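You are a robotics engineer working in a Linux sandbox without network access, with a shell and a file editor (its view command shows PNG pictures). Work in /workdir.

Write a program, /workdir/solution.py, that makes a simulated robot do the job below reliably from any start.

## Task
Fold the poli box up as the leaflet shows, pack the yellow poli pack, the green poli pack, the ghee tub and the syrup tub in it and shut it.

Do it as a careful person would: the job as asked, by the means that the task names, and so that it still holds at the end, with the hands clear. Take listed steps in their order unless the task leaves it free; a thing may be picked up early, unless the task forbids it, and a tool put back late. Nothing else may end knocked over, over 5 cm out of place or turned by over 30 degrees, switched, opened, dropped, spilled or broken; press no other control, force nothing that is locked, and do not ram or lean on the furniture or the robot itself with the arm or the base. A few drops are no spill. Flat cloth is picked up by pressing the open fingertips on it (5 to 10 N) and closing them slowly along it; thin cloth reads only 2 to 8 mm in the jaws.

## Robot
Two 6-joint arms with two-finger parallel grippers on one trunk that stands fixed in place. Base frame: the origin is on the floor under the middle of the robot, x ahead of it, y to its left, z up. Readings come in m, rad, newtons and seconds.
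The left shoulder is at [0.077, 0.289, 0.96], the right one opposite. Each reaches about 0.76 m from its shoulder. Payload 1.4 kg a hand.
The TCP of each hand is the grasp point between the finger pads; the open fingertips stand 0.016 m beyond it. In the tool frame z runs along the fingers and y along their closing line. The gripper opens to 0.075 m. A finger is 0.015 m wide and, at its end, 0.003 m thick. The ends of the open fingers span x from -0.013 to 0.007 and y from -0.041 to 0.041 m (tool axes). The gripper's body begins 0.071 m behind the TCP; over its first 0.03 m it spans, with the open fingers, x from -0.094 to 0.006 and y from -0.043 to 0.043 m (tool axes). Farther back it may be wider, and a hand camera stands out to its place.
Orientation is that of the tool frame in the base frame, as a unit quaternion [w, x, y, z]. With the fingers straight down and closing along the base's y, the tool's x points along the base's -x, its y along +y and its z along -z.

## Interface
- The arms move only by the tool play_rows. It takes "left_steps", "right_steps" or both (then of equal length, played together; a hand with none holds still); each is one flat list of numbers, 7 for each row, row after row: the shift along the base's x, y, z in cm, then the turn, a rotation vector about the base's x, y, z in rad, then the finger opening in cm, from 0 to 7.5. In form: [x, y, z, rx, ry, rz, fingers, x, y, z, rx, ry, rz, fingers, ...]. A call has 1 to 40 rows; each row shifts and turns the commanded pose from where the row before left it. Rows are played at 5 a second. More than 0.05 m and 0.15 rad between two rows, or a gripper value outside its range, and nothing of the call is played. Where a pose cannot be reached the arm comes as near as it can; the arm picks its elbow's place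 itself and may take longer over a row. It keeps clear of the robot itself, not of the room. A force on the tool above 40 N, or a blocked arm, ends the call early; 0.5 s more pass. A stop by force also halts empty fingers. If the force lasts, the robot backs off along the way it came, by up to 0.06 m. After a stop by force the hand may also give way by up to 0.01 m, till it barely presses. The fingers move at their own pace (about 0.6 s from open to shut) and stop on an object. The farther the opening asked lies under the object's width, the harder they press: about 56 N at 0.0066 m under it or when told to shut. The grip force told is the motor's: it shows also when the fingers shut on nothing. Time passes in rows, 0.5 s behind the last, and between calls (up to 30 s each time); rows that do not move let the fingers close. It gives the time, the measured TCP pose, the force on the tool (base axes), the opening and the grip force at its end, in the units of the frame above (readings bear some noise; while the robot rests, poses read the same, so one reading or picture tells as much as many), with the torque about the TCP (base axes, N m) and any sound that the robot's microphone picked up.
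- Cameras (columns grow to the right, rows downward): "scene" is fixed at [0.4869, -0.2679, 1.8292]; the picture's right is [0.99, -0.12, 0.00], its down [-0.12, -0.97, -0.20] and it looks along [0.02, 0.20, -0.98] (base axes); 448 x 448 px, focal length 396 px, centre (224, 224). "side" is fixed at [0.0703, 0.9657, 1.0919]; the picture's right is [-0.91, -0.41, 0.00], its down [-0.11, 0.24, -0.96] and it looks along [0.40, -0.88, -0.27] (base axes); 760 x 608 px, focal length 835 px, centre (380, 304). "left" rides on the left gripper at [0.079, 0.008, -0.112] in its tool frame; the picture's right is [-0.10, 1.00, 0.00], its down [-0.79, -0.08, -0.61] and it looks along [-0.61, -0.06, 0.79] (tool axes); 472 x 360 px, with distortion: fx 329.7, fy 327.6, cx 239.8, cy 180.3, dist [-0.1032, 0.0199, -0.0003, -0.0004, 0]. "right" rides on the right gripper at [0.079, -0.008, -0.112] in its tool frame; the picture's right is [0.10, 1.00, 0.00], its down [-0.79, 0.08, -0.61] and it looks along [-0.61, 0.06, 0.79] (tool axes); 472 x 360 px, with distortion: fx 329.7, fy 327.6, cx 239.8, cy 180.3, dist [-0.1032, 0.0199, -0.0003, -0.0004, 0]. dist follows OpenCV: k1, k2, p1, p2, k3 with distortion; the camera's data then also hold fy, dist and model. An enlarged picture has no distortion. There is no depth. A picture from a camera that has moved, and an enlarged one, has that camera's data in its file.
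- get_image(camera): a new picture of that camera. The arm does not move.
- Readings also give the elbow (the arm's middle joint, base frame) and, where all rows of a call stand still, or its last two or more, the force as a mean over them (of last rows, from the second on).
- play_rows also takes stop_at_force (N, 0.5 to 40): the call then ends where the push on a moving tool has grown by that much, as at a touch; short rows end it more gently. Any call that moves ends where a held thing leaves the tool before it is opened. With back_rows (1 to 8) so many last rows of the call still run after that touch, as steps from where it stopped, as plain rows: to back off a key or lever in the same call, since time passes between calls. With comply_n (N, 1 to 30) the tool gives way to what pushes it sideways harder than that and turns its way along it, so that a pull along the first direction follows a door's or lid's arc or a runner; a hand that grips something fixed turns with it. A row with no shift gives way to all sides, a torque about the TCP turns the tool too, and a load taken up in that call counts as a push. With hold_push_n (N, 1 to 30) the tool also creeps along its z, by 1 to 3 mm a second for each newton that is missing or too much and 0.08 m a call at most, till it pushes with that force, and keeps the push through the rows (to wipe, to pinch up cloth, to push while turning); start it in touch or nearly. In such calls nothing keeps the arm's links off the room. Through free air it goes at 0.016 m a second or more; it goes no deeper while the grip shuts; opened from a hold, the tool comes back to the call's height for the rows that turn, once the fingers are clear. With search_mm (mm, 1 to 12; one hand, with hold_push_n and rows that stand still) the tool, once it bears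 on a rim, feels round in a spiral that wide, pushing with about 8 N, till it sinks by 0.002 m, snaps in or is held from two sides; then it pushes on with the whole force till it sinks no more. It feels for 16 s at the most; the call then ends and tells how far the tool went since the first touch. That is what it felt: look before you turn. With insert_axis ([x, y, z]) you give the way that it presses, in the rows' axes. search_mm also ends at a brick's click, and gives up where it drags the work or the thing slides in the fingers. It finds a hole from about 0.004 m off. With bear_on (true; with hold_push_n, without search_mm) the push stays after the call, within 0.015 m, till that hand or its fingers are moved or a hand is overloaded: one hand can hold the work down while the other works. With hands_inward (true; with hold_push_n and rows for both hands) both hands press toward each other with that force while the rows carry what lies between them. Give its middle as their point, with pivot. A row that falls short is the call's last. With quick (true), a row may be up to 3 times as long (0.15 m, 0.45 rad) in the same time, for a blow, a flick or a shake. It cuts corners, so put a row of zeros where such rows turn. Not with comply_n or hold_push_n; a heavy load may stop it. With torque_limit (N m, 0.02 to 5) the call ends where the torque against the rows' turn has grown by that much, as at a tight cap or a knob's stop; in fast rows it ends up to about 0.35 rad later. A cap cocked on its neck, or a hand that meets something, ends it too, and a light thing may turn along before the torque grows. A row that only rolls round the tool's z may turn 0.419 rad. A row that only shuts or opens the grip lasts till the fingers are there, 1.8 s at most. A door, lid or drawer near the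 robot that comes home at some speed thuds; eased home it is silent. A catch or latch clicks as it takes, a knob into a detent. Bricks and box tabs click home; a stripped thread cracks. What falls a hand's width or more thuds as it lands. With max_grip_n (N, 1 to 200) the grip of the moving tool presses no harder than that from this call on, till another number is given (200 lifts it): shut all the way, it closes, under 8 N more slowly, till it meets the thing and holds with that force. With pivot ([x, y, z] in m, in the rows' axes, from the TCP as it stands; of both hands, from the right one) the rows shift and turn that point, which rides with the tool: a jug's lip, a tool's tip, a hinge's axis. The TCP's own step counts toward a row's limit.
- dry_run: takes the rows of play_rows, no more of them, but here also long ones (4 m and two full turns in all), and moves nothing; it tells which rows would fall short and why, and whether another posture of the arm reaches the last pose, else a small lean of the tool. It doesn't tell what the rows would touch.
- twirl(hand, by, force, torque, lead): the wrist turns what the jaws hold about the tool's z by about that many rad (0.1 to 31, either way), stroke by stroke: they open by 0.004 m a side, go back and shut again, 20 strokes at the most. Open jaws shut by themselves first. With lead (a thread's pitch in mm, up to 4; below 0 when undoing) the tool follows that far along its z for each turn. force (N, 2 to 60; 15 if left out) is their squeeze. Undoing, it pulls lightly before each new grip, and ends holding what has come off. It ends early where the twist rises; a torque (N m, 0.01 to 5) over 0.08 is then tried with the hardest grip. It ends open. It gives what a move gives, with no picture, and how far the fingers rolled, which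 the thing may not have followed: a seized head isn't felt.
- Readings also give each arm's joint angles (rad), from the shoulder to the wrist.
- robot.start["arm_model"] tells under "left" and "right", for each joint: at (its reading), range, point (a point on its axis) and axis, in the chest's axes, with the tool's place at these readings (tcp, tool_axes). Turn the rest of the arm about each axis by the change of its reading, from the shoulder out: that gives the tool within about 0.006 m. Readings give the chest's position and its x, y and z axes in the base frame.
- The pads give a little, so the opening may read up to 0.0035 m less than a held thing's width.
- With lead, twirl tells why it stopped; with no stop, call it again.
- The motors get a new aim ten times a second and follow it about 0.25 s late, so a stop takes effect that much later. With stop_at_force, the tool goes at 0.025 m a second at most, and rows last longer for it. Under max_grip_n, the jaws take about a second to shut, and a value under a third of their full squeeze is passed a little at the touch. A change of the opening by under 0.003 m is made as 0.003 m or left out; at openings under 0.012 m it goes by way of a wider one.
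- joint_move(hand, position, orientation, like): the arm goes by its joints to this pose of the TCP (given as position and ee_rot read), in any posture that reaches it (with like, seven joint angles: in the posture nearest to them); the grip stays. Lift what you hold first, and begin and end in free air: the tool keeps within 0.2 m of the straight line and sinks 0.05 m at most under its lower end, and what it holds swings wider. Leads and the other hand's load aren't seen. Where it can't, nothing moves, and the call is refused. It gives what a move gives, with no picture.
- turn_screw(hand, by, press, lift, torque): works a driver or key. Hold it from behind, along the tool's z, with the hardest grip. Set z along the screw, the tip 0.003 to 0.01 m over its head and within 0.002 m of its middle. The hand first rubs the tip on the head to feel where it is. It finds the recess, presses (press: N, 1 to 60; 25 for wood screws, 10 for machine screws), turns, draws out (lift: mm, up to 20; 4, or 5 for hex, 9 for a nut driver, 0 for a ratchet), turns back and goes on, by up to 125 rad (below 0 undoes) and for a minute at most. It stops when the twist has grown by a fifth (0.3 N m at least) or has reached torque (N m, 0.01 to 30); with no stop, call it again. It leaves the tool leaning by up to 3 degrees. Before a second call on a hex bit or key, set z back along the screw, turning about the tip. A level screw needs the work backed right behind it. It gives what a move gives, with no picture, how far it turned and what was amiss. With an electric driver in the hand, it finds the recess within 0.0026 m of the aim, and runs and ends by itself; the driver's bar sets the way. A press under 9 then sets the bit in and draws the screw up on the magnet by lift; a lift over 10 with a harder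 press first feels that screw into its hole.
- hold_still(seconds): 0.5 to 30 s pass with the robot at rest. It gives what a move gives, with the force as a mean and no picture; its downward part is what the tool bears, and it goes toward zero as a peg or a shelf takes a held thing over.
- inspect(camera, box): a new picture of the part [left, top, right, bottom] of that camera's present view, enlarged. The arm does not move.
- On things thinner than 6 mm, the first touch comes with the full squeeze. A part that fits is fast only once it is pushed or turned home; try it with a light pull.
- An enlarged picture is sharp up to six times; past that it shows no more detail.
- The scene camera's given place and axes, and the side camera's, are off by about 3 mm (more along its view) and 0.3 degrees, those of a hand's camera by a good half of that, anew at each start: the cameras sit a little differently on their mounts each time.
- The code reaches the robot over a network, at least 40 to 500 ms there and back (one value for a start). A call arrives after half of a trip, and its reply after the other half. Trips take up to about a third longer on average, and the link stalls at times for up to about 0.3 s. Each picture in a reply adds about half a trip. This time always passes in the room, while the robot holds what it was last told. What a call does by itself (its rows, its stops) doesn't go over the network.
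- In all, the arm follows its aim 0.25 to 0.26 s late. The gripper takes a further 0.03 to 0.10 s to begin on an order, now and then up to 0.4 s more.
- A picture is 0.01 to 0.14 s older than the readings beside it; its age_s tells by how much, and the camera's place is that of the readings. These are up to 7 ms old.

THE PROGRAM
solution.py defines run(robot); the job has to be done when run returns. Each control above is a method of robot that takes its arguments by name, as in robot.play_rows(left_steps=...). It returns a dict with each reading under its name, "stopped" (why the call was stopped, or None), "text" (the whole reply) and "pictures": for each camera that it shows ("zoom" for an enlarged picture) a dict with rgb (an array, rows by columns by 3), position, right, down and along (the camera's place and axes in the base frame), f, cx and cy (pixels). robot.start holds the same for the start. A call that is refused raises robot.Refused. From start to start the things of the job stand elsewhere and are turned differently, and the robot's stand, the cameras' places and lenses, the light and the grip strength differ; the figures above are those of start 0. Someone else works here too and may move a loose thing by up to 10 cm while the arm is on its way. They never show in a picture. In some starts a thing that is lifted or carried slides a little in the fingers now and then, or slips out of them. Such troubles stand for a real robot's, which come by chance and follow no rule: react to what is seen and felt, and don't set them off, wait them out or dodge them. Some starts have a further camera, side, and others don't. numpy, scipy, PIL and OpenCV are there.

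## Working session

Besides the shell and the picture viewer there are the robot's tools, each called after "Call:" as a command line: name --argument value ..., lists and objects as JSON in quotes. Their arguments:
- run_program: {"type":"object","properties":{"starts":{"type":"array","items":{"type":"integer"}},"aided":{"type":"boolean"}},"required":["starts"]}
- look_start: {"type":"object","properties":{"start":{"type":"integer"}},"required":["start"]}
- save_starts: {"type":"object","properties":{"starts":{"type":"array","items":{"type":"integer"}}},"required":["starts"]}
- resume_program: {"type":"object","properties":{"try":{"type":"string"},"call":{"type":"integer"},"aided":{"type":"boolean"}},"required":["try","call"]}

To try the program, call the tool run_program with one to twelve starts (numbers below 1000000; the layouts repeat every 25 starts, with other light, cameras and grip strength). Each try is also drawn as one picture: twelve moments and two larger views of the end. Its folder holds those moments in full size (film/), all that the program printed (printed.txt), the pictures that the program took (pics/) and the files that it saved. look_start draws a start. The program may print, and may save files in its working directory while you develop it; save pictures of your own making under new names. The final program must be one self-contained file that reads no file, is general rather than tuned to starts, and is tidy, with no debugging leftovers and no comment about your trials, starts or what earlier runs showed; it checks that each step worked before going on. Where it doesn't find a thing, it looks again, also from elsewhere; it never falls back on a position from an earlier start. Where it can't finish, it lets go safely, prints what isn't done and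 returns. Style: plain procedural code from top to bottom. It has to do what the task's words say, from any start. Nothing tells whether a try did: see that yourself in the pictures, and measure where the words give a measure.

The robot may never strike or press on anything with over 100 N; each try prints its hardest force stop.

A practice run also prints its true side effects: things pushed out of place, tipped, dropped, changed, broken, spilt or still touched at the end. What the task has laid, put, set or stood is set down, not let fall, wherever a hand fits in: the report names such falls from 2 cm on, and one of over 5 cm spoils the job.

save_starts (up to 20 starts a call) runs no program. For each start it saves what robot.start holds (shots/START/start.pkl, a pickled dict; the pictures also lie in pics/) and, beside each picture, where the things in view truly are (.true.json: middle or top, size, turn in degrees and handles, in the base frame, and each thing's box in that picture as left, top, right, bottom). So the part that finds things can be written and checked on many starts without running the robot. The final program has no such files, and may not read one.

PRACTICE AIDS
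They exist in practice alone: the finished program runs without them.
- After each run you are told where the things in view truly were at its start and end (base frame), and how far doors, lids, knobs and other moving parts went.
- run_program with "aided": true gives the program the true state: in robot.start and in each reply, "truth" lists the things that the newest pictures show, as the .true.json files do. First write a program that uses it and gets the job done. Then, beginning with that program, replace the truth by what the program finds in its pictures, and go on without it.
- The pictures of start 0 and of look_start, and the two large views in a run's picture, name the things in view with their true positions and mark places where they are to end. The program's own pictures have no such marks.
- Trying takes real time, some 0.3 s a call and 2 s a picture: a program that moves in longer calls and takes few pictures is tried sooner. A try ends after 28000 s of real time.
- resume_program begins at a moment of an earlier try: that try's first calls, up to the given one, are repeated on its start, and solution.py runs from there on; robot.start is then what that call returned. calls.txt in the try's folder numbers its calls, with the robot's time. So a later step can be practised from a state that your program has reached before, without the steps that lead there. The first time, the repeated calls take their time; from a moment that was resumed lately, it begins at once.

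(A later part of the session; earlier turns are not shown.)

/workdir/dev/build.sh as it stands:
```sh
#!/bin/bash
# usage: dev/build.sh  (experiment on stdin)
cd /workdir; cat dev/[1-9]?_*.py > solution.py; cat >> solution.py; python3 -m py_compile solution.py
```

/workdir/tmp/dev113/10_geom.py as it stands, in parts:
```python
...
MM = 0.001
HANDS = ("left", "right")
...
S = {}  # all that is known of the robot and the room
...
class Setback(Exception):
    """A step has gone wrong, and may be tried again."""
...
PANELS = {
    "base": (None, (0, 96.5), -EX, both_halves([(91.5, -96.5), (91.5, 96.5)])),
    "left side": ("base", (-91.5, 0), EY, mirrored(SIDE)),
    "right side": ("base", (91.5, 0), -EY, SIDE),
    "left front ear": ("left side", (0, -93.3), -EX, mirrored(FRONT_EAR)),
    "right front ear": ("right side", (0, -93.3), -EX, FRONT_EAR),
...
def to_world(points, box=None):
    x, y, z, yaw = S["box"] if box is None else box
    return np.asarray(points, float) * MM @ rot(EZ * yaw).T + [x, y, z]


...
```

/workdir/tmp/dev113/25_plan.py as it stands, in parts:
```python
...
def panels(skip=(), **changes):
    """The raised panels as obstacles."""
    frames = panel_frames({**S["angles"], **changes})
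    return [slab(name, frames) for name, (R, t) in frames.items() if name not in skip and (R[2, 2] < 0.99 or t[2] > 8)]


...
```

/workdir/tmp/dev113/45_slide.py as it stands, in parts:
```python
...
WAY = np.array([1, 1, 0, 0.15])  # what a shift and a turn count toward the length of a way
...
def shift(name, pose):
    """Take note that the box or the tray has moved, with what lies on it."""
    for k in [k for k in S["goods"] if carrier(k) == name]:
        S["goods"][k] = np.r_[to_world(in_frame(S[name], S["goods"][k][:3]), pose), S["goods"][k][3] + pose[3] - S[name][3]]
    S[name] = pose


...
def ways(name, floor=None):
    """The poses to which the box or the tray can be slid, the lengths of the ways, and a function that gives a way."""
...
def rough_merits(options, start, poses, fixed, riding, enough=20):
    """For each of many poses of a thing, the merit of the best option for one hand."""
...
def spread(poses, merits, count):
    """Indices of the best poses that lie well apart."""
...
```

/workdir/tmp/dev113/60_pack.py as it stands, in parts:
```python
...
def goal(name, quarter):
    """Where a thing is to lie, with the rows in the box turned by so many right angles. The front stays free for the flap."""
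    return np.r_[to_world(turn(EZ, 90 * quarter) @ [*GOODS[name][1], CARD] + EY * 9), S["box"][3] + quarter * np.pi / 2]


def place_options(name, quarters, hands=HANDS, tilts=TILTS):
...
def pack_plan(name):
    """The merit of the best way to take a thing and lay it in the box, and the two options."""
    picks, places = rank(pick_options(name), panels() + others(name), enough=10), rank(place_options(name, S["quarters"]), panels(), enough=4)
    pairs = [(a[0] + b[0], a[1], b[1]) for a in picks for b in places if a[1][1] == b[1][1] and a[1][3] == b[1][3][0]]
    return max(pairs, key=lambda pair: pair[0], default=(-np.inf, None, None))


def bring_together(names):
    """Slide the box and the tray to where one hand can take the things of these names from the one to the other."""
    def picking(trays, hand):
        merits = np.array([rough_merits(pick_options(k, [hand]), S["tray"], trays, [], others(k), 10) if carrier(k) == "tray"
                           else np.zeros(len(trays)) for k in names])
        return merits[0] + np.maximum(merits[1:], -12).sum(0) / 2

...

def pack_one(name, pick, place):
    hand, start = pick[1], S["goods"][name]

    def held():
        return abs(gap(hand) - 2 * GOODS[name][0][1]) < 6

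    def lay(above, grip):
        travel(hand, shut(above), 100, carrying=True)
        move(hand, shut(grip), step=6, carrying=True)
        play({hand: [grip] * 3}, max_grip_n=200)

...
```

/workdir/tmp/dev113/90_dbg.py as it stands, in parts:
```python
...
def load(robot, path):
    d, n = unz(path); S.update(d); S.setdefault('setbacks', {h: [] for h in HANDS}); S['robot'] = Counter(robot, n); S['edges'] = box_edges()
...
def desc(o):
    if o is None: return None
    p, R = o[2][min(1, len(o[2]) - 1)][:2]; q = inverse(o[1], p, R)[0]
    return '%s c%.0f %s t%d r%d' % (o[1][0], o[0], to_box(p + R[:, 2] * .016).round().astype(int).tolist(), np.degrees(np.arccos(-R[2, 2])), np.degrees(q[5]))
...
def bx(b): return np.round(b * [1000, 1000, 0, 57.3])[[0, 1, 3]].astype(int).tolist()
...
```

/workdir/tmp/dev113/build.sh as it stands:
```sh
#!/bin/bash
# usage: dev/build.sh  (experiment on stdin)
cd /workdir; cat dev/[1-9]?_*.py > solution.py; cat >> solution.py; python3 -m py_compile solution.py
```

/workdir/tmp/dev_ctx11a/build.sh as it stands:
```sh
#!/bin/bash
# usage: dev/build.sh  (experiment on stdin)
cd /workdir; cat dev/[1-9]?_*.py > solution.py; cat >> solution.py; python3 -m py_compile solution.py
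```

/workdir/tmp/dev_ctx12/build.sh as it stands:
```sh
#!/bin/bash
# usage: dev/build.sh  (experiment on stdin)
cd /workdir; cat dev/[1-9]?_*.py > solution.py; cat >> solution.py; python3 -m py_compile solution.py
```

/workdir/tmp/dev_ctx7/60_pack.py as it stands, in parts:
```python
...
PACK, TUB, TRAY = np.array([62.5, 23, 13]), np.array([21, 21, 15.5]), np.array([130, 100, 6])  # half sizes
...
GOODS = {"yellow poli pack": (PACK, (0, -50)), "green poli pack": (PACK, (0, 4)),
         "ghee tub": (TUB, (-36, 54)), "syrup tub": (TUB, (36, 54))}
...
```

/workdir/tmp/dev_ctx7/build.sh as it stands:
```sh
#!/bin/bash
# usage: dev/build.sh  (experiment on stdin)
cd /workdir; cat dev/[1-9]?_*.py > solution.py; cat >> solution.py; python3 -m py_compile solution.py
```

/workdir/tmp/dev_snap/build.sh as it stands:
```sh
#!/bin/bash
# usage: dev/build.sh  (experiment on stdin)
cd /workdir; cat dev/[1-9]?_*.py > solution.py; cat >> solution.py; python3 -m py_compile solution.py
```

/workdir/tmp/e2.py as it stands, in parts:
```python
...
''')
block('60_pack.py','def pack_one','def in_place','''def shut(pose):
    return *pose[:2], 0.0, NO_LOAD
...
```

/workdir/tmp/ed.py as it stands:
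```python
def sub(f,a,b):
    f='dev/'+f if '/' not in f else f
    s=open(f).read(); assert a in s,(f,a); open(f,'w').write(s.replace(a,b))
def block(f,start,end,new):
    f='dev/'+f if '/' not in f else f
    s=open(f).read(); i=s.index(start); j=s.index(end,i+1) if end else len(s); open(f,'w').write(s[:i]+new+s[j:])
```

```bash
cd /workdir; cat dev/25_plan.py; cat dev/70_run.py; cat dev/90_dbg.py
```

```text
# ---------------------------------------------------------------- keeping clear
# The arms are modelled as balls, obstacles as convex solids (A, b), which hold the points x with A x <= b.

# x, y, z and radius in the tool frame (mm); a finger's y counts from its pad
FINGER_BALLS = np.array([
    (-1, 2, 11, 5), (3, 3, -2, 5), (-17, 3, -1, 6), (2, 5, -20, 7), (-31, 5, -19, 8), (0, 7, -40, 9), (-24, 7, -42, 12),
    (-48, 7, -36, 10), (-70, 8, -52, 11), (-88, 9, -58, 11), (-6, 11, -60, 14)], float)
HAND_BALLS = np.array([
    (-10, 30, -80, 20), (-10, -30, -80, 20), (-80, 32, -76, 22), (-80, -32, -76, 22), (-44, 24, -80, 24), (-44, -24, -80, 24),
    (-44, 0, -118, 33), (-74, 0, -98, 20), (88, 0, -113, 24), (48, 0, -119, 12), (12, 0, -124, 12)], float)
RADII = MM * np.r_[FINGER_BALLS[:, 3], FINGER_BALLS[:, 3], HAND_BALLS[:, 3], 35, 42, 50, 36, 36, 36, 42, 58, 58, [42] * 5]
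UPPER = -5  # the last balls are the upper arm's
TIP_BALLS = [0, len(FINGER_BALLS)]
BIG_BALLS = np.r_[TIP_BALLS, 6, 6 + len(FINGER_BALLS), np.flatnonzero(RADII > 0.0125)]
FRONT_BALLS = np.arange(2 * len(FINGER_BALLS) + len(HAND_BALLS))
PARKED = np.array([-0.5, -0.55, 1.28, 1.45, np.pi / 2, 0.0])


def other(hand):
    return HANDS[1 - HANDS.index(hand)]


def block(centre, axes, half):
    A = np.vstack([axes.T, -axes.T])
    return A, A @ centre + np.r_[half, half]


SHELF = block(np.array([0.06, 0, 0.841]), np.eye(3), [0.12, 0.438, 0.063])


def slab(name, frames):
    """A panel of the box as an obstacle."""
    outline = cv2.convexHull(np.array(PANELS[name][3], np.float32))[:, 0].astype(float)
    sides = np.roll(outline, -1, 0) - outline
    A = np.vstack([np.c_[sides[:, 1], -sides[:, 0], 0 * sides[:, 0]] / np.linalg.norm(sides, axis=1)[:, None], EZ, -EZ])
    b = np.r_[(A[:-2, :2] * outline).sum(1), CARD, 0] * MM
    R, t = frames[name]
    A = A @ (box_axes() @ R).T
    return A, b + A @ to_world(t)


def panels(skip=(), **changes):
    """The raised panels as obstacles."""
    frames = panel_frames({**S["angles"], **changes})
    return [slab(name, frames) for name, (R, t) in frames.items() if name not in skip and (R[2, 2] < 0.99 or t[2] > 8)]


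def sweeping(states, touched=(), skip=()):
    """The panels as obstacles that change from pose to pose; the fingers may meet those that are touched."""
    frames = [panel_frames({**S["angles"], **state}) for state in states]
    raised = [name for name in PANELS if name not in skip and any(f[name][0][2, 2] < 0.99 or f[name][1][2] > 8 for f in frames)]
    slabs = {name: [np.array(a) for a in zip(*(slab(name, f) for f in frames))] for name in raised}
    return [(A, b, 2 * len(FINGER_BALLS) * (name in touched)) for name, (A, b) in slabs.items()]


def balls(hand, q, opening, cal=None):
    """The middles of the arm's balls, at one or many sets of joint angles."""
    p, R, points, axes = forward(hand, q, cal)
    finger = FINGER_BALLS[:, :3] + np.asarray(opening, float)[..., None, None] / 2 * EY
    local = np.concatenate([finger, finger * [1, -1, 1], HAND_BALLS[:, :3] + 0 * finger[..., :1, :]], -2) * MM
    elbow, knuckle, wrist = (points[..., k, :] for k in (2, 3, 4))
    above = cross(knuckle - elbow, axes[..., 1, :]) / FOREARM
    links = [wrist, wrist - S["feet"][hand][1] * 0.066 * axes[..., 4, :], knuckle + 0.15 * (wrist - knuckle)]
    links += [knuckle + (elbow - knuckle) * s + max(0.018, 0.04 * s * (s < 1)) * above for s in (0.15, 0.3, 0.45, 0.6, 0.8, 1)]
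    links += [elbow + (points[..., 1, :] - elbow) * s for s in (0.15, 0.4, 0.65, 0.9, 1.15)]
    return np.concatenate([p[..., None, :] + local @ np.swapaxes(R, -1, -2), np.stack(links, -2)], -2)


def distance(middles, solid):
    A, b, first = (*solid, 0)[:3]
    return ((A @ middles[..., first:UPPER, :].swapaxes(-1, -2) - b[..., None]).max(-2) - RADII[first:UPPER]).min(-1)


def squares(a, b):
    """The squared distances between two sets of points."""
    return (a * a).sum(-1)[..., None] + (b * b).sum(-1)[..., None, :] - 2 * a @ b.swapaxes(-1, -2)


def stacked(paths):
    return [np.array([[pose[k] for pose in path] for path in paths]) for k in range(4)]


def assess(hand, p, R, opening, load, solids):
    """For paths of equal length: the least clearance (mm), and the balls as they stand and as they are commanded."""
    q, room = inverse(hand, p, R)
    loaded_q = q + (jacobian(hand, q) @ load[..., None])[..., 0] / STIFFNESS
    command = loaded_q - S["cal"][hand][:6]
    room = np.minimum(room, joint_room(hand, command))
    middles, sent = balls(hand, q, opening), balls(hand, command, opening, AS_READ)
    height, index = middles[..., 2] - RADII - TABLE, cells(middles)
    own = np.sqrt(squares(middles[..., UPPER + 1:, :], middles[..., FRONT_BALLS, :]).min(-2))
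    gaps = [(room - 0.03) * 0.25, (room > 0.03) - 0.5, 2 * (MOST_GIVE - np.linalg.norm(forward(hand, loaded_q)[0] - p, axis=-1)),
            np.delete(height, TIP_BALLS, -1).min(-1) + 0.012, (own - RADII[FRONT_BALLS]).min(-1) - 0.05,
            np.where(height < 0.012, 2 * S["top"][index] * MM - 0.016, 1).min(-1),
            np.maximum(S["clutter"][index] * MM - RADII, height - 0.11).min(-1), distance(sent, SHELF) - 0.012]
    gaps += [distance(middles, solid) for solid in (SHELF, *S["room"].values(), *solids)]
    return np.min([g.min(1) for g in gaps], 0) / MM, np.stack([middles, sent], 2).reshape(len(p), -1, len(RADII), 3)


def apart(one, many):
    """The least distance (mm) between the balls of one path and those of each of many paths."""
    a, b = (np.float32(middles[..., BIG_BALLS, :] - [0.4, 0, TABLE]) for middles in (one, many))
    d = np.sqrt(np.abs(squares(a, b.reshape(-1, 3)).min(0))) - RADII[BIG_BALLS, None].astype(np.float32)
    return (d.min(0).reshape(b.shape[:-1]) - RADII[BIG_BALLS]).min((1, 2)) / MM


def rank(options, solids, least=0, enough=20):
    """Options are (cost, hand, path, details). Gives those that are clear, best first, with merit and balls.

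    An option that has led to a setback has less merit from then on.
    """
    ranked = []
    for hand in HANDS:
        own = [option for option in options if option[1] == hand]
        if own:
            p, R, opening, load = stacked([option[2] for option in own])
            gaps, middles = assess(hand, p, R, opening, load, solids)
            merits = np.minimum(gaps, enough) - [option[0] for option in own]
            for place, axes, _, _ in S["setbacks"][hand]:
                merits -= 8 * (np.linalg.norm(p[:, -1] - place, axis=1) + 0.1 * np.linalg.norm(R[:, -1] - axes, axis=(1, 2)) < 0.025)
            ranked += [entry for g, *entry in zip(gaps, merits, own, middles) if g > least]
    return sorted(ranked, key=lambda entry: -entry[0])


def blame(*options):
    for _, hand, path, _ in filter(None, options):
        S["setbacks"][hand].append(path[-1])


def choose(works, holds):
    """The best pair of ranked options, one for each hand, in which the arms keep apart and the blank does not spin."""
    best = (-np.inf, None, None)
    for hand in HANDS:
        partners = [entry for entry in holds if entry[1][1] != hand]
        if not partners:
            continue
        merits, middles = np.array([entry[0] for entry in partners]), np.array([entry[2] for entry in partners])
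        press, _, late = partners[0][1][3]
        for merit, option, own in [entry for entry in works if entry[1][1] == hand][:40]:
            twist = np.abs([cross(p - middles[:, 0, 0], load[:3])[:, 2] + load[5] for p, _, _, load in option[2]]).max(0)
            total = merit + merits - 40 * np.maximum(twist - 0.2 * (press > 0), 0)
            fit = np.flatnonzero((twist < 0.5) & (total + 30 > best[0]))[:250]
            if len(fit):
                gaps = apart(own[2 * late:], middles[fit])
                total = np.where(gaps > 4, total[fit] + np.minimum(gaps, 30), -np.inf)
                if total.max() > best[0]:
                    best = total.max(), option, partners[fit[total.argmax()]][1]
    return best


def plan(works, obstacles, holds=None, hold_obstacles=(), *shapes):
    """The merit of the best way to do a job, and its options for the working hand and for the holding one.

    A job is the options and obstacles for the working hand, a function that gives the options for the holding
    hand, that hand's obstacles, and then the shapes through which the box passes.
    """
    ranked = rank(works, [*obstacles, tray_solid()])
    if not ranked or (elbow_room("box", S["box"][None], swept(shapes), None, shapes) if shapes else footing("box", S["box"][None])) < 3:
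        return -np.inf, None, None
    return choose(ranked, rank(holds(), [*hold_obstacles, tray_solid()])) if holds else (ranked[0][0] + 50, ranked[0][1], None)


def standing(hand):
    p, R, opening, _ = S["aim"][hand]
    return balls(hand, inverse(hand, p, R)[0], opening)[None, None]


def hovering(hand, pose, height):
    """Joint angles that have the fingertips straight above their place in a pose; the tool leans outward if it has to."""
    p, R = raised(pose, height)[:2]
    leans = np.array([turn(unit(cross(p - S["feet"][hand][0], EZ)), a) for a in range(0, 70, 5)]) @ R
    q, room = inverse(hand, p + (R[:, 2] - leans[:, :, 2]) * TIP * MM, leans)
    return q[np.argmax(np.minimum(room, 0.05))]


def travel(hand, pose, height=90, thing=None, **options):
    """Go up, across by the joints, and down to a pose, by the lowest way that is clear, if the thing is still there."""
    start, rng = S["aim"][hand], np.random.default_rng(0)
    low, high = S["ranges"][hand].T + S["cal"][hand][:6] + [[0.04, 0.04, 0.42, 0.04, 0.04, 0.04], [-0.04] * 6]
    solids = [SHELF, *S["room"].values(), *(panels() if "box" in S else [])]
    lifts, best = height + np.array([0, 50, 110, 170]), (-np.inf, None)
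    for k in range(300):
        ends = lifts[[k // 3] * 2] if k < 12 else rng.choice(lifts, 2)
        q0, q1 = (np.clip(hovering(hand, a, lift), low, high) for a, lift in zip((start, pose), ends))
        middle = (q0 + q1) / 2
        via = (middle, middle - [0, 0.35, 0, -0.2, 0, 0], (middle + PARKED) / 2)[k % 3] + rng.normal(0, 0.3, 6) * (k >= 12)
        via = np.clip(via, low + 0.06, high - 0.06)
        across = swing(hand, q0, via, pose[2]) + swing(hand, via, q1, pose[2])
        p, R, opening, _ = (a[0] for a in stacked([across]))
        middles = balls(hand, inverse(hand, p, R)[0], opening)
        gaps = [distance(middles, solid).min() for solid in solids] + [(middles[..., 2] - RADII).min() - TABLE - 0.025]
        gaps += [(p @ A.T - b).max(-1).min() - 0.045 for A, b in solids if options.get("carrying")]
        clear = min(min(gaps) / MM, apart(middles, standing(other(hand)))[0], 25)
        if clear > best[0] + 2:
            best = clear, line(start, pose_at(hand, q0, start[2])) + across
        if best[0] > 22 - k / 12:
            break
    if best[0] < 5:
        print("tight travel", hand, best[0])
    if thing:
        play({hand: best[1]})
        make_sure(thing)
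    play({hand: best[1] * (not thing) + line(best[1][-1], pose, 25)}, **options)


def park(hand):
    """Lift the hand and put it out of the way."""
    goal = pose_at(hand, PARKED, S["aim"][hand][2])
    if np.linalg.norm(goal[0] - S["aim"][hand][0]) > MM:
        travel(hand, goal, 130)
    p, R = S["sent"][hand]
    if hand in S["unsure"] or np.linalg.norm(p - read_pose(hand)[0]) > 0.012:
        S["reply"] = S["robot"].joint_move(hand=hand, position=p.tolist(), like=S["reply"][hand + "_joint angles"],
                                           orientation=np.roll(Rotation.from_matrix(R).as_quat(), 1).tolist())
        S["unsure"].discard(hand)


def let_go():
    """From whatever state: take off all load, open the fingers, draw them back and park the hands; a holding one goes last."""
    for _ in range(4):
        try:
            first, last = sorted(HANDS, key=lambda hand: (gap(hand) < 1, -S["aim"][hand][0][2]))
            if gap(last) < 1 and S["aim"][last][0][2] < TABLE + 0.03:
                move(last, loaded(S["aim"][last], -EZ * 8))
            for hand in (first, last):
                p, R, opening, _ = S["aim"][hand]
                if p[2] < TABLE + 0.3:
                    move(hand, (p, R, opening, NO_LOAD))
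                    opening = 75.0 * (gap(hand) > 1)
                    for _ in range(2):
                        if gap(hand) < opening - 5:
                            play({hand: [(p, R, opening, NO_LOAD)] * 5}, max_grip_n=200)
                    back = p + (EZ - 3 * R[:, 2]) * 0.01
                    if inverse(hand, back, R)[1] > 0.03:
                        move(hand, (back, R, opening, NO_LOAD), step=10)
                park(hand)
            return
        except Setback as reason:
            print("while drawing back:", reason)
    raise Trouble("the hands cannot get clear")


def retract():
    """Draw both hands up from where they start, and turn them aside."""
    paths = {}
    for hand in HANDS:
        high = np.r_[joints(hand)[0], PARKED[1:]]
        paths[hand] = swing(hand, joints(hand), high, 75.0) + swing(hand, high, PARKED, 75.0)
    play(paths)
    for hand in HANDS:
        park(hand)


# ---------------------------------------------------------------- the job

def survey():
    """Find the blank, the tray, the goods and what else is on the table, and calibrate the arms and cameras."""
    first = camera_of(S["robot"].start["pictures"]["scene"])
    cams = [dict(first, hidden=robot_mask(first))]
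    S["flat edges"], S["edges"] = flat_edges(), box_edges()
    retract()
    for _ in range(4):
        S["scene"] = scene_picture()
        cams.append(S["scene"])
        S["box"] = find_blank(corrected(S["scene"]), TABLE)[0]
        read_room(cams)
        try:
            if calibrate(scene_picture(surroundings("box", 0.01))):
                break
        except Setback as reason:
            print("setback:", reason)
            let_go()
        cams = []
    else:
        raise Trouble("the flat blank cannot be measured")
    inward, along_table = np.r_[S["inward"], 0], np.r_[cross(EZ, S["inward"]), 0]
    past_tray = look_over(S["tray"] + 0.2 * along_table * np.sign((S["tray"] - S["box"]) @ along_table), (0.36, 0.5), 3)
    read_room([corrected(cam) for cam in cams], past_tray, look_over(S["box"] + 0.26 * inward, (0.45, 0.55), 3))
    look_at("tray")
    S["home"] = S["tray"]
    cam = corrected(scene_picture(surroundings("tray", 0.01)))
    for name in GOODS:
        S["goods"][name] = S["tray"] + [0, 0, 0.004, 0]
        if not measure(name, cam, 0.13, 90):
            look_at(name)


STEPS = {"look round": survey, "fold up the sides": fold_sides, "fold in the ears": fold_ears, "lock the front wall": fold_front,
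         "fold the lid": fold_lid, "pack the goods": pack_goods, "shut the box": shut_box}


def run(robot):
    begin(robot)
    left = list(STEPS)
    try:
        while left:
            STEPS[left[0]]()
            left.pop(0)
    except (Trouble, Setback, robot.Refused) as reason:
        print("Stopped, as", reason, "- not done:", ", ".join(left))
    try:
        let_go()
        if "home" in S:
            tray_home()
    except (Trouble, Setback, robot.Refused) as reason:
        print("Not tidied up:", reason)


import pickle, time, zlib, sys, traceback
np.set_printoptions(precision=1, suppress=True, linewidth=200)
DBG = dict(q=None, truth=[], T={}, n=0, t0=time.time(), keep=True)
class Counter:
    def __init__(s, r, n=0): s.r = r; s.n = n; s.start = getattr(r, "start", None); s.Refused = getattr(r, "Refused", None)
    def __getattr__(s, k):
        def f(**kw):
            s.n += 1
            s.last = getattr(s.r, k)(**kw)
            odd = [l for l in s.last['text'].split('\n') if l and not l.startswith(('left_', 'right_', 'chest', 't:', 'left joints', 'right joints', 'stops so far', 'head pan'))]
            if odd and k in ('play_rows', 'hold_still', 'joint_move'):
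                print('   >>', s.n, '/'.join(f.name for f in traceback.extract_stack()[-3:-7:-1]), [l[:150] for l in odd])
            if s.last.get('pictures'): DBG['truth'] = s.last.get('truth', [])
            return s.last
        return f
def slim(): return {k: v for k, v in S.items() if k != 'robot'}
def save(tag):
    if DBG['keep']: open(f'state_{S["robot"].n}.pkz', 'wb').write(zlib.compress(pickle.dumps((slim(), S['robot'].n)), 1))
    print('@%d %s t=%.0f real=%.0f' % (S['robot'].n, tag, S['reply'].get('t', 0), time.time() - DBG['t0']))
def unz(path): return pickle.loads(zlib.decompress(open(path, 'rb').read()))
def load(robot, path):
    d, n = unz(path); S.update(d); S.setdefault('setbacks', {h: [] for h in HANDS}); S['robot'] = Counter(robot, n); S['edges'] = box_edges()
AB = lambda n: ''.join(w[0] for w in n.split()).upper()
def ang(A=None): return ' '.join('%s=%.0f' % (AB(k), v) for k, v in (A or S['angles']).items() if abs(v) > .5)
def desc(o):
    if o is None: return None
    p, R = o[2][min(1, len(o[2]) - 1)][:2]; q = inverse(o[1], p, R)[0]
    return '%s c%.0f %s t%d r%d' % (o[1][0], o[0], to_box(p + R[:, 2] * .016).round().astype(int).tolist(), np.degrees(np.arccos(-R[2, 2])), np.degrees(q[5]))
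def lag(h):
    p, R = true_pose(h)[:2]; a = S['aim'][h]; B = box_axes()
    return 'lag %s %+.0fd F %s' % (((p + R[:, 2] * .016 - a[0] - a[1][:, 2] * .016) @ B / MM).round().astype(int), np.degrees(rotvec(R @ a[1].T) @ B[:, 0]), (felt(h)[:3] @ B).round().astype(int))
def bx(b): return np.round(b * [1000, 1000, 0, 57.3])[[0, 1, 3]].astype(int).tolist()
def side(at=(0, 0, 40), size=0.3):
    if 'side' not in S['robot'].start['pictures'] and 'side' not in S: return
    c = camera_of(S.setdefault('side', S['robot'].start['pictures'].get('side'))); P = to_world(at); u = project(c, P); s = size / 2 * c['f'] / ((P - c['position']) @ c['axes'][:, 2])
    H, W = c['rgb'].shape[:2]; s = min(s, H / 2 - 1); u = np.clip(u, s, [W - s, H - s])
    return S['robot'].inspect(camera='side', box=[int(u[0] - s), int(u[1] - s), int(u[0] + s), int(u[1] + s)])
def wrap(name):
    def deco(f):
        old = globals()[name]
        def g(*a, **k): return f(old, *a, **k)
        g.__name__ = name; globals()[name] = g
    return deco
@wrap('track_box')
def _(f, *a): DBG['q'] = f(*a); return DBG['q']
@wrap('locate')
def _(f, *a): r = f(*a); DBG['q'] = r[1]; return r
@wrap('fit_blank')
def _(f, *a): r = f(*a); print('%.2f' % r[2], end=' '); return r
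@wrap('solve_calibration')
def _(f):
    r = f()
    if len(r) > 9: DBG['miss'] = np.round(r).astype(int).tolist()
    return r
@wrap('calibrate')
def _(f, *a): r = f(*a); print('\ncal', r, DBG.get('miss'), bx(S['box']), 'z %.1f' % (S['box'][2] * 1000)); return r
@wrap('measure')
def _(f, name, cam, reach, spin, expected={}):
    start, A = place_of(name).copy(), dict(S['angles']); small = {k: pickle.loads(pickle.dumps(S[k])) for k in ('box', 'angles', 'goods', 'tray', 'paper', 'room', 'cal', 'feet', 'packed')}
    t = time.process_time(); ok = f(name, cam, reach, spin, expected); T = DBG['truth']; p = place_of(name)
    if DBG['keep']: open(f'm_{S["robot"].n}_{AB(name)}.pkz', 'wb').write(zlib.compress(pickle.dumps((small, name, cam, reach, spin, expected, T)), 1))
    s = '    see %s #%d%s%s q%.2f %s d%s' % (AB(name) if name in GOODS else name, S['robot'].n, ' ' + cam['hand'] if 'hand' in cam else '', ' WIDE' * (reach > .1), DBG['q'], '' if ok else 'NO', bx(p - start))
    own = [t for t in T if t['name'] == ('poli box' if name == 'box' else 'poli pack' if 'pack' in name else name)]
    if own:
        t = min(own, key=lambda t: np.linalg.norm(t['centre'][:2] - p[:2])); e = p - np.r_[t['centre'], np.radians(t['yaw'])]
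        e[3] = (e[3] + np.pi / 2) % np.pi - np.pi / 2; s += ' err%s' % bx(e) + (' tilt%d' % t['tilt'] if t.get('tilt') else '')
    if name == 'box':
        now = {t['name'][9:]: t['now'] for t in T if 'now' in t}
        s += ' ' + ' '.join('%s=%.0f%s' % (AB(k), v, '(%.0f)' % now[k] if k in now else '') for k, v in S['angles'].items() if k in expected or abs(v - A[k]) > 3 or abs(v - now.get(k, v)) > 4)
    print(s); return ok
@wrap('ready')
def _(f, *a): t = time.process_time(); w, h = f(*a); print('  ready', bx(S['box']), 'merit %.0f' % DBG['m'], desc(w), desc(h), 'cpu %.0f' % (time.process_time() - t)); return w, h
@wrap('plan')
def _(f, *a): r = f(*a); DBG['m'] = r[0]; return r
@wrap('attempt')
def _(f, job, action, expected, *a): print(action.__name__, ang(expected) if expected else ''); f(job, action, expected, *a); save('done')
@wrap('slide')
def _(f, name, path): print('  slide', name, bx(S[name]), '->', None if path is None else bx(path[-1])); f(name, path)
@wrap('pack_one')
def _(f, name, pick, place): print('pack', name, desc(pick), desc(place), pick[3], place[3]); f(name, pick, place)
for _k, _f in list(STEPS.items()):
    def _g(_f=_f, _k=_k): print('==', _k); globals()[_f.__name__](); save('stage ' + _k)
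    STEPS[_k] = _g
_run = run
@wrap('move')
def _(f, hand, *a, **k):
    if DBG['keep'] and sys._getframe(2).f_code.co_name == 'drag' and len(a) > 2 and a[0][3].any():
        f(hand, *a[:-2], **k); print('      drag', lag(hand)); a = a[-2:]
    f(hand, *a, **k)
@wrap('work')
def _(f, hand, *a): f(hand, *a); print('      work', lag(hand)) if 'sent' in S and DBG['keep'] else 0
def run(robot):
    sys.stdout = open('log.txt', 'w', buffering=1)
    try: _run(Counter(robot))
    except Exception: traceback.print_exc(file=sys.stdout)
    print('END', S['robot'].n, 'real %.0f' % (time.time() - DBG['t0']), ang())
def resume(robot, path, first, last=None):
    sys.stdout = open('log.txt', 'w', buffering=1)
    load(robot, path); names = list(STEPS)
    try:
        for k in names[first:last]: STEPS[k]()
        if last is None: let_go(); tray_home()
    except Exception: traceback.print_exc(file=sys.stdout)
    print('END', S['robot'].n, ang())
def peek(tag, *hands):
    r = S['reply']; now = {}
    for h in hands:
        T = S['robot'].get_image(camera=h).get('truth', []); now.update({t['name'][9:]: t['now'] for t in T if 'now' in t})
        b = [t for t in T if t['name'] == 'poli box']
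        if b: now['box'] = (to_box(np.array(b[0]['centre'])).round().astype(int).tolist(), round((b[0]['yaw'] - np.degrees(S['box'][3]) + 90) % 180 - 90), b[0].get('tilt', 0))
    print('  peek', tag, '#%d' % S['robot'].n, ' '.join('%s gap %.1f f %.0f %s' % (h[0], gap(h), r[h + '_finger_force'], lag(h)) for h in hands), '|', ' '.join('%s=%s' % (AB(k), round(v) if k != 'box' else v) for k, v in now.items()))
```

```bash
cd /workdir; cat tmp/ed.py; cat tmp/env.py; tmp/L runs/119_start150/log.txt | grep -v 'hardest press' | sed -n '/== pack/,$p' | head -70; grep -n "def begin" -A14 dev/20_arm.py
```

```text
def sub(f,a,b):
    f='dev/'+f if '/' not in f else f
    s=open(f).read(); assert a in s,(f,a); open(f,'w').write(s.replace(a,b))
def block(f,start,end,new):
    f='dev/'+f if '/' not in f else f
    s=open(f).read(); i=s.index(start); j=s.index(end,i+1) if end else len(s); open(f,'w').write(s[:i]+new+s[j:])
import pickle,sys,glob,json,time,os
os.chdir('/workdir'); sys.path.insert(0,'tmp')
for f in sorted(glob.glob('dev/[1-9]?_*.py')): exec(compile(open(f).read(),f,'exec'))
class Fake:
    def __init__(s,i): s.start=pickle.load(open(f'shots/{i}/start.pkl','rb'))
def things(i): return json.load(open(glob.glob(f'shots/{i}/pics/*scene.true.json')[0]))['things']
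def true_box(i):
    b=[t for t in things(i) if t['name']=='poli box'][0]; return np.array([*b['centre'][:2],.74,np.radians(b['yaw'])])
== pack the goods
 see tray #373 q1.00 d[0, 1, 0]
 see YPP #374 q1.00 d[-2, 1, 0] err[0, 3, 0]
 slide box [440, 69, 18] -> [340, 89, -112]
 see box #384 q0.92 d[-1, 2, 0] err[0, 2, 0] 
 see box #394 q0.95 d[2, -5, 0] err[0, 3, -1] 
 slide tray [679, -282, 104] -> None
setback: there is no way to slide the tray
 see tray #395 q1.00 d[0, 0, 0]
 see box #396 q0.95 d[0, 0, 0] err[0, 2, -1] 
 see YPP #397 q1.00 d[0, 0, 0] err[-1, 3, 0]
 see tray #398 q1.00 d[0, 0, 0]
 see YPP #399 q1.00 d[0, 1, 0] err[0, 3, 0]
 slide box [342, 84, -112] -> [342, 84, -112]
 slide tray [679, -282, 104] -> None
setback: there is no way to slide the tray
 see tray #400 q1.00 d[0, 0, 0]
 see box #401 q0.95 d[0, 0, 0] err[0, 2, -1] 
 see YPP #402 q1.00 d[0, 1, 0] err[-1, 4, 0]
 see tray #403 q1.00 d[0, 0, 0]
 see YPP #404 q1.00 d[1, -1, 0] err[0, 3, 0]
 slide box [342, 84, -112] -> [342, 84, -112]
 slide tray [679, -282, 104] -> None
setback: there is no way to slide the tray
 see tray #405 q1.00 d[0, -1, 0]
 see box #406 q0.95 d[0, 0, 0] err[0, 3, -1] 
 see YPP #407 q1.00 d[0, 0, 0] err[0, 3, 0]
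 see tray #408 q1.00 d[0, 1, 0]
 see YPP #409 q1.00 d[0, 0, 0] err[0, 3, 0]
 slide box [342, 85, -112] -> [342, 85, -112]
 slide tray [679, -282, 104] -> None
setback: there is no way to slide the tray
 see tray #410 q1.00 d[0, 0, 0]
 see box #411 q0.95 d[0, 0, 0] err[0, 3, -1] 
 see YPP #412 q1.00 d[0, -1, 0] err[0, 3, 0]
 see tray #413 q1.00 d[0, 0, 0]
 see YPP #414 q1.00 d[0, 0, 0] err[0, 3, 0]
 slide box [342, 85, -112] -> [342, 85, -112]
 slide tray [679, -282, 104] -> None
setback: there is no way to slide the tray
 see tray #415 q1.00 d[0, 0, 0]
 see box #416 q0.94 d[0, 0, 0] err[0, 2, -1] 
 see YPP #417 q1.00 d[0, 0, 0] err[0, 3, 0]
 see tray #418 q1.00 d[0, 0, 0]
 see YPP #419 q1.00 d[0, 0, 0] err[0, 3, 0]
 slide box [342, 84, -112] -> [342, 84, -112]
 slide tray [679, -282, 104] -> None
setback: there is no way to slide the tray
 see tray #420 q1.00 d[0, -1, 0]
 see box #421 q0.95 d[0, 0, 0] err[0, 3, -1] 
 see YPP #422 q1.00 d[0, 1, 0] err[-1, 3, 0]
Stopped, as the yellow poli pack is not packed - not done: pack the goods, shut the box
 slide tray [679, -282, 104] -> [599, -142, 34]
 see tray #432 q1.00 d[2, -3, 1]
 see tray #442 q0.87 d[2, 3, 1]
END 442 real 1372 LS=90 RS=90 LFE=90 RFE=90 LBE=88 RBE=88 FW=90 WT=90 IW=90 BW=33 L=14 LLW=92 RLW=92 LF=59
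120:def begin(robot):
121-    start = robot.start
122-    S.update(robot=robot, reply=start, feet={}, ranges={}, cal={"scene": np.zeros(6)}, aim={}, sent={}, lead={}, unsure=set(),
123-             setbacks={hand: [] for hand in HANDS}, clicks=0, alarms=0, room={}, paper={}, sights=[], angles=dict.fromkeys(PANELS, 0.0), goods={}, packed=[], quarters=(0, 1, 3))
124-    for hand in HANDS:
125-        model = start["arm_model"][hand]
126-        S["feet"][hand] = np.add(start["chest position"], [*model["point"][0][:2], 0]), model["axis"][0][2]
127-        S["ranges"][hand] = np.array(model["range"])[JOINTS]
128-        S["cal"][hand] = ARM_GUESS.copy()
129-        rebase(hand)
130-
131-
132-def between(a, b, s):
133-    """The pose at the fraction s of the way from a to b."""
134-    return a[0] + (b[0] - a[0]) * s, rot(rotvec(b[1] @ a[1].T) * s) @ a[1], a[2] + (b[2] - a[2]) * s, a[3] + (b[3] - a[3]) * s
```

```bash
cd /workdir; cat > tmp/e1.py <<'EOF'
exec(open('tmp/ed.py').read())
block('60_pack.py', '    best = (-np.inf, None, None)\n    for hand in HANDS:\n        placing', '\n\ndef pack_one', '''    found = [(-np.inf, None, None)]
    for hand in HANDS:
        placing = np.max([np.min([rough_merits(place_options(k, [quarter], [hand], (-14, 0)), S["box"], boxes, [], panels(), 4)
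                                  for k in names], 0) for quarter in S["quarters"]], 0) * 2 - 15 * box_ways
        for pose in S["fruitless"][hand]:
            placing -= 12 * np.exp(-(np.linalg.norm((boxes - pose) * WAY, axis=1) / 0.1) ** 2)
        taking = np.full(len(trays), -np.inf)
        taking[some] = picking(trays[some], hand) - 15 * tray_ways[some]
        for k in spread(boxes, placing, 250):
            if placing[k] + taking.max() + 5 > found[0][0] - 4:
                x, y, _ = np.moveaxis(to_world(low[low[:, 2] < 45], boxes[k])[:, None] - trays[:, :3], -1, 0) / MM
                gaps = np.maximum(np.abs(x * c + y * s) - TRAY[0], np.abs(y * c - x * s) - TRAY[1]).min(0)
                free = np.zeros((61, 61, 61), bool)
                free[index], free[29:32, 29:32, 29:32] = gaps > 12, True
                labels = ndimage.label(free, np.ones((3, 3, 3)))[0]
                total = np.where(labels[index] == labels[30, 30, 30], placing[k] + taking + np.minimum(gaps, 40) / 8, -np.inf)
                found = sorted(found + [(total.max(), boxes[k], hand)], key=lambda entry: -entry[0])[:8]
    for merit, pose, hand in found:
        if np.isfinite(merit) and (path := box_route(pose)) is not None:
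            break
    else:
        raise Setback("no hand can reach both the box and the " + names[0])
    slide("box", path)
    trays, lengths, route = ways("tray")
    start, best, merits = S["tray"], (pack_plan(names[0])[0], [S["tray"]]), picking(trays, hand) - 15 * lengths
    for k in spread(trays, merits, 25):
        shift("tray", trays[k])
        merit = pack_plan(names[0])[0]
        shift("tray", start)
        if merit > best[0] + 2 and (path := route(trays[k])) is not None:
            best = merit, path
        if best[0] > 2:
            break
    if best[0] == -np.inf:
        S["fruitless"][hand].append(S["box"])
    slide("tray", best[1])
''')
sub('20_arm.py', '''             setbacks={hand: [] for hand in HANDS}, clicks=0, alarms=0, room={}, paper={}, sights=[], angles=dict.fromkeys(PANELS, 0.0), goods={}, packed=[], quarters=(0, 1, 3))''',
'''             setbacks={hand: [] for hand in HANDS}, fruitless={hand: [] for hand in HANDS}, clicks=0, alarms=0, room={}, paper={},
             sights=[], angles=dict.fromkeys(PANELS, 0.0), goods={}, packed=[], quarters=(0, 1, 3))''')
sub('90_dbg.py', "S.setdefault('setbacks', {h: [] for h in HANDS});", "S.setdefault('setbacks', {h: [] for h in HANDS}); S.setdefault('fruitless', {h: [] for h in HANDS});")
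EOF
python3 tmp/e1.py
cat > tmp/t150.py <<'EOF'
exec(open('/workdir/tmp/env.py').read())
load(None,'runs/119_start150/state_372.pkz')
def slide(name,path):
    print('slide',name,bx(S[name]),'->',None if path is None else bx(path[-1]), None if path is None else len(path))
    if path is None: raise Setback('no way')
    shift(name,path[-1])
for name in GOODS:
    for i in range(6):
        t=time.time()
        m=pack_plan(name)
        print(name,'merit',m[0])
        if m[0]<0:
            try: bring_together([k for k in GOODS if k not in S['packed']])
            except Setback as e: print(e); continue
        m,pick,place=pack_plan(name); print(' ->',m,desc(pick),desc(place),'%.0f s'%(time.time()-t))
        if pick:
            S["goods"][name], S["quarters"] = goal(name, place[3][1]), [place[3][1]]; S['packed'].append(name); break
EOF
OMP_NUM_THREADS=1 python3 tmp/t150.py; grep -n "alarms\|rest" dev/[1-8]*.py | head -20
```

```text
yellow poli pack merit -inf
slide box [440, 69, 18] -> [340, 89, -112] 14
slide tray [679, -282, 104] -> [519, -182, -46] 18
 -> 10.5 r c4 [218, 345, 14] t14 r-36 r c0 [0, -41, 13] t14 r-7 15 s
green poli pack merit 8.911773641763276
 -> 8.911773641763276 r c4 [187, 272, 14] t14 r-29 r c0 [0, 13, 13] t14 r-14 0 s
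ghee tub merit -inf
slide box [340, 89, -112] -> [340, 89, -112] 1
slide tray [519, -182, -46] -> [579, -162, 4] 7
 -> 9.932833426321192 r c0 [140, 222, 14] t0 r73 r c0 [-36, 63, 13] t0 r-104 6 s
syrup tub merit 14.0
 -> 14.0 r c0 [222, 262, 14] t0 r6 r c0 [36, 63, 13] t0 r-106 0 s
dev/20_arm.py:123:             setbacks={hand: [] for hand in HANDS}, fruitless={hand: [] for hand in HANDS}, clicks=0, alarms=0, room={}, paper={},
dev/44_track.py:311:    S["alarms"] = (S["alarms"] + 1) * gone
dev/44_track.py:312:    if S["alarms"] == 1:
dev/45_slide.py:24:    return [(A @ M.T, b + A @ (M.T @ end[:3] - start[:3]), *rest) for A, b, *rest in solids]
dev/50_fold.py:113:    """One after the other, the panel that is easiest to work on of those that do not yet rest at the least angle.
dev/52_pry.py:39:    out, rest = np.cross(EZ, axis), S["angles"][name]
dev/52_pry.py:50:    gap = min(49.5 * np.sin(np.radians(rest)), 15.0)
dev/52_pry.py:51:    stroke = [pose(rest, -12, off=11), pose(rest, gap, off=10, down=3 * (gap < 15)),
dev/52_pry.py:52:              pose(rest, gap, 0, 2, down=2 * (gap < 15)), pose(rest + 3, gap, 0.2, 4 * (gap < 15))]
dev/52_pry.py:53:    stroke += [pose(a, np.interp(a, (50, 85), (gap, 15)), min(1.0, (a - rest) / (rest / 0.62 + 13 - rest)), np.interp(a, (25, 55), (4, 2.5)))
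dev/52_pry.py:54:               for a in np.linspace(rest + 13, OVERFOLD + 6, 12)]
dev/55_fold2.py:14:    side, rest = PANELS[name][0], S["angles"][name]
dev/55_fold2.py:21:    return ([pose(rest, 40, 35), pose(rest, 40), pose(rest)], [pose(a) for a in np.linspace(rest, end, 13)[1:]],
dev/55_fold2.py:76:    rest = {wall: springs_back_to(abs(end) - 5)}
dev/55_fold2.py:77:    states = [{}, {}] + [{"base": a, wall: abs(a)} for a in np.r_[np.linspace(0, end, 6)[1:], end / 2]] + [rest, rest]
dev/57_lid.py:24:    rest = S["angles"]["back wall"] + S["angles"]["lid"]
dev/57_lid.py:44:    rest, last = S["angles"][name], springs_back_to(end)
dev/57_lid.py:52:    fold, back = np.linspace((rest, 0), (end, 1), 13)[1:], np.linspace((end, 1), (last, 0), 7)[1:]
dev/57_lid.py:53:    strokes = ([pose(rest, 0, 45, 40), pose(rest, 0, 45), pose(rest)], [pose(*a) for a in fold], [pose(*a) for a in back],
dev/57_lid.py:55:    return strokes, strokes[0][:2] + strokes[1][1::2] + strokes[3][1:], [state(*a) for a in [(rest, 0)] * 2 + [*fold[1::2], (last, 0)]]
```

```bash
cd /workdir; dev/build.sh </dev/null; rm -rf tmp/dev121; cp -r dev tmp/dev121
```

```text
(no output)
```

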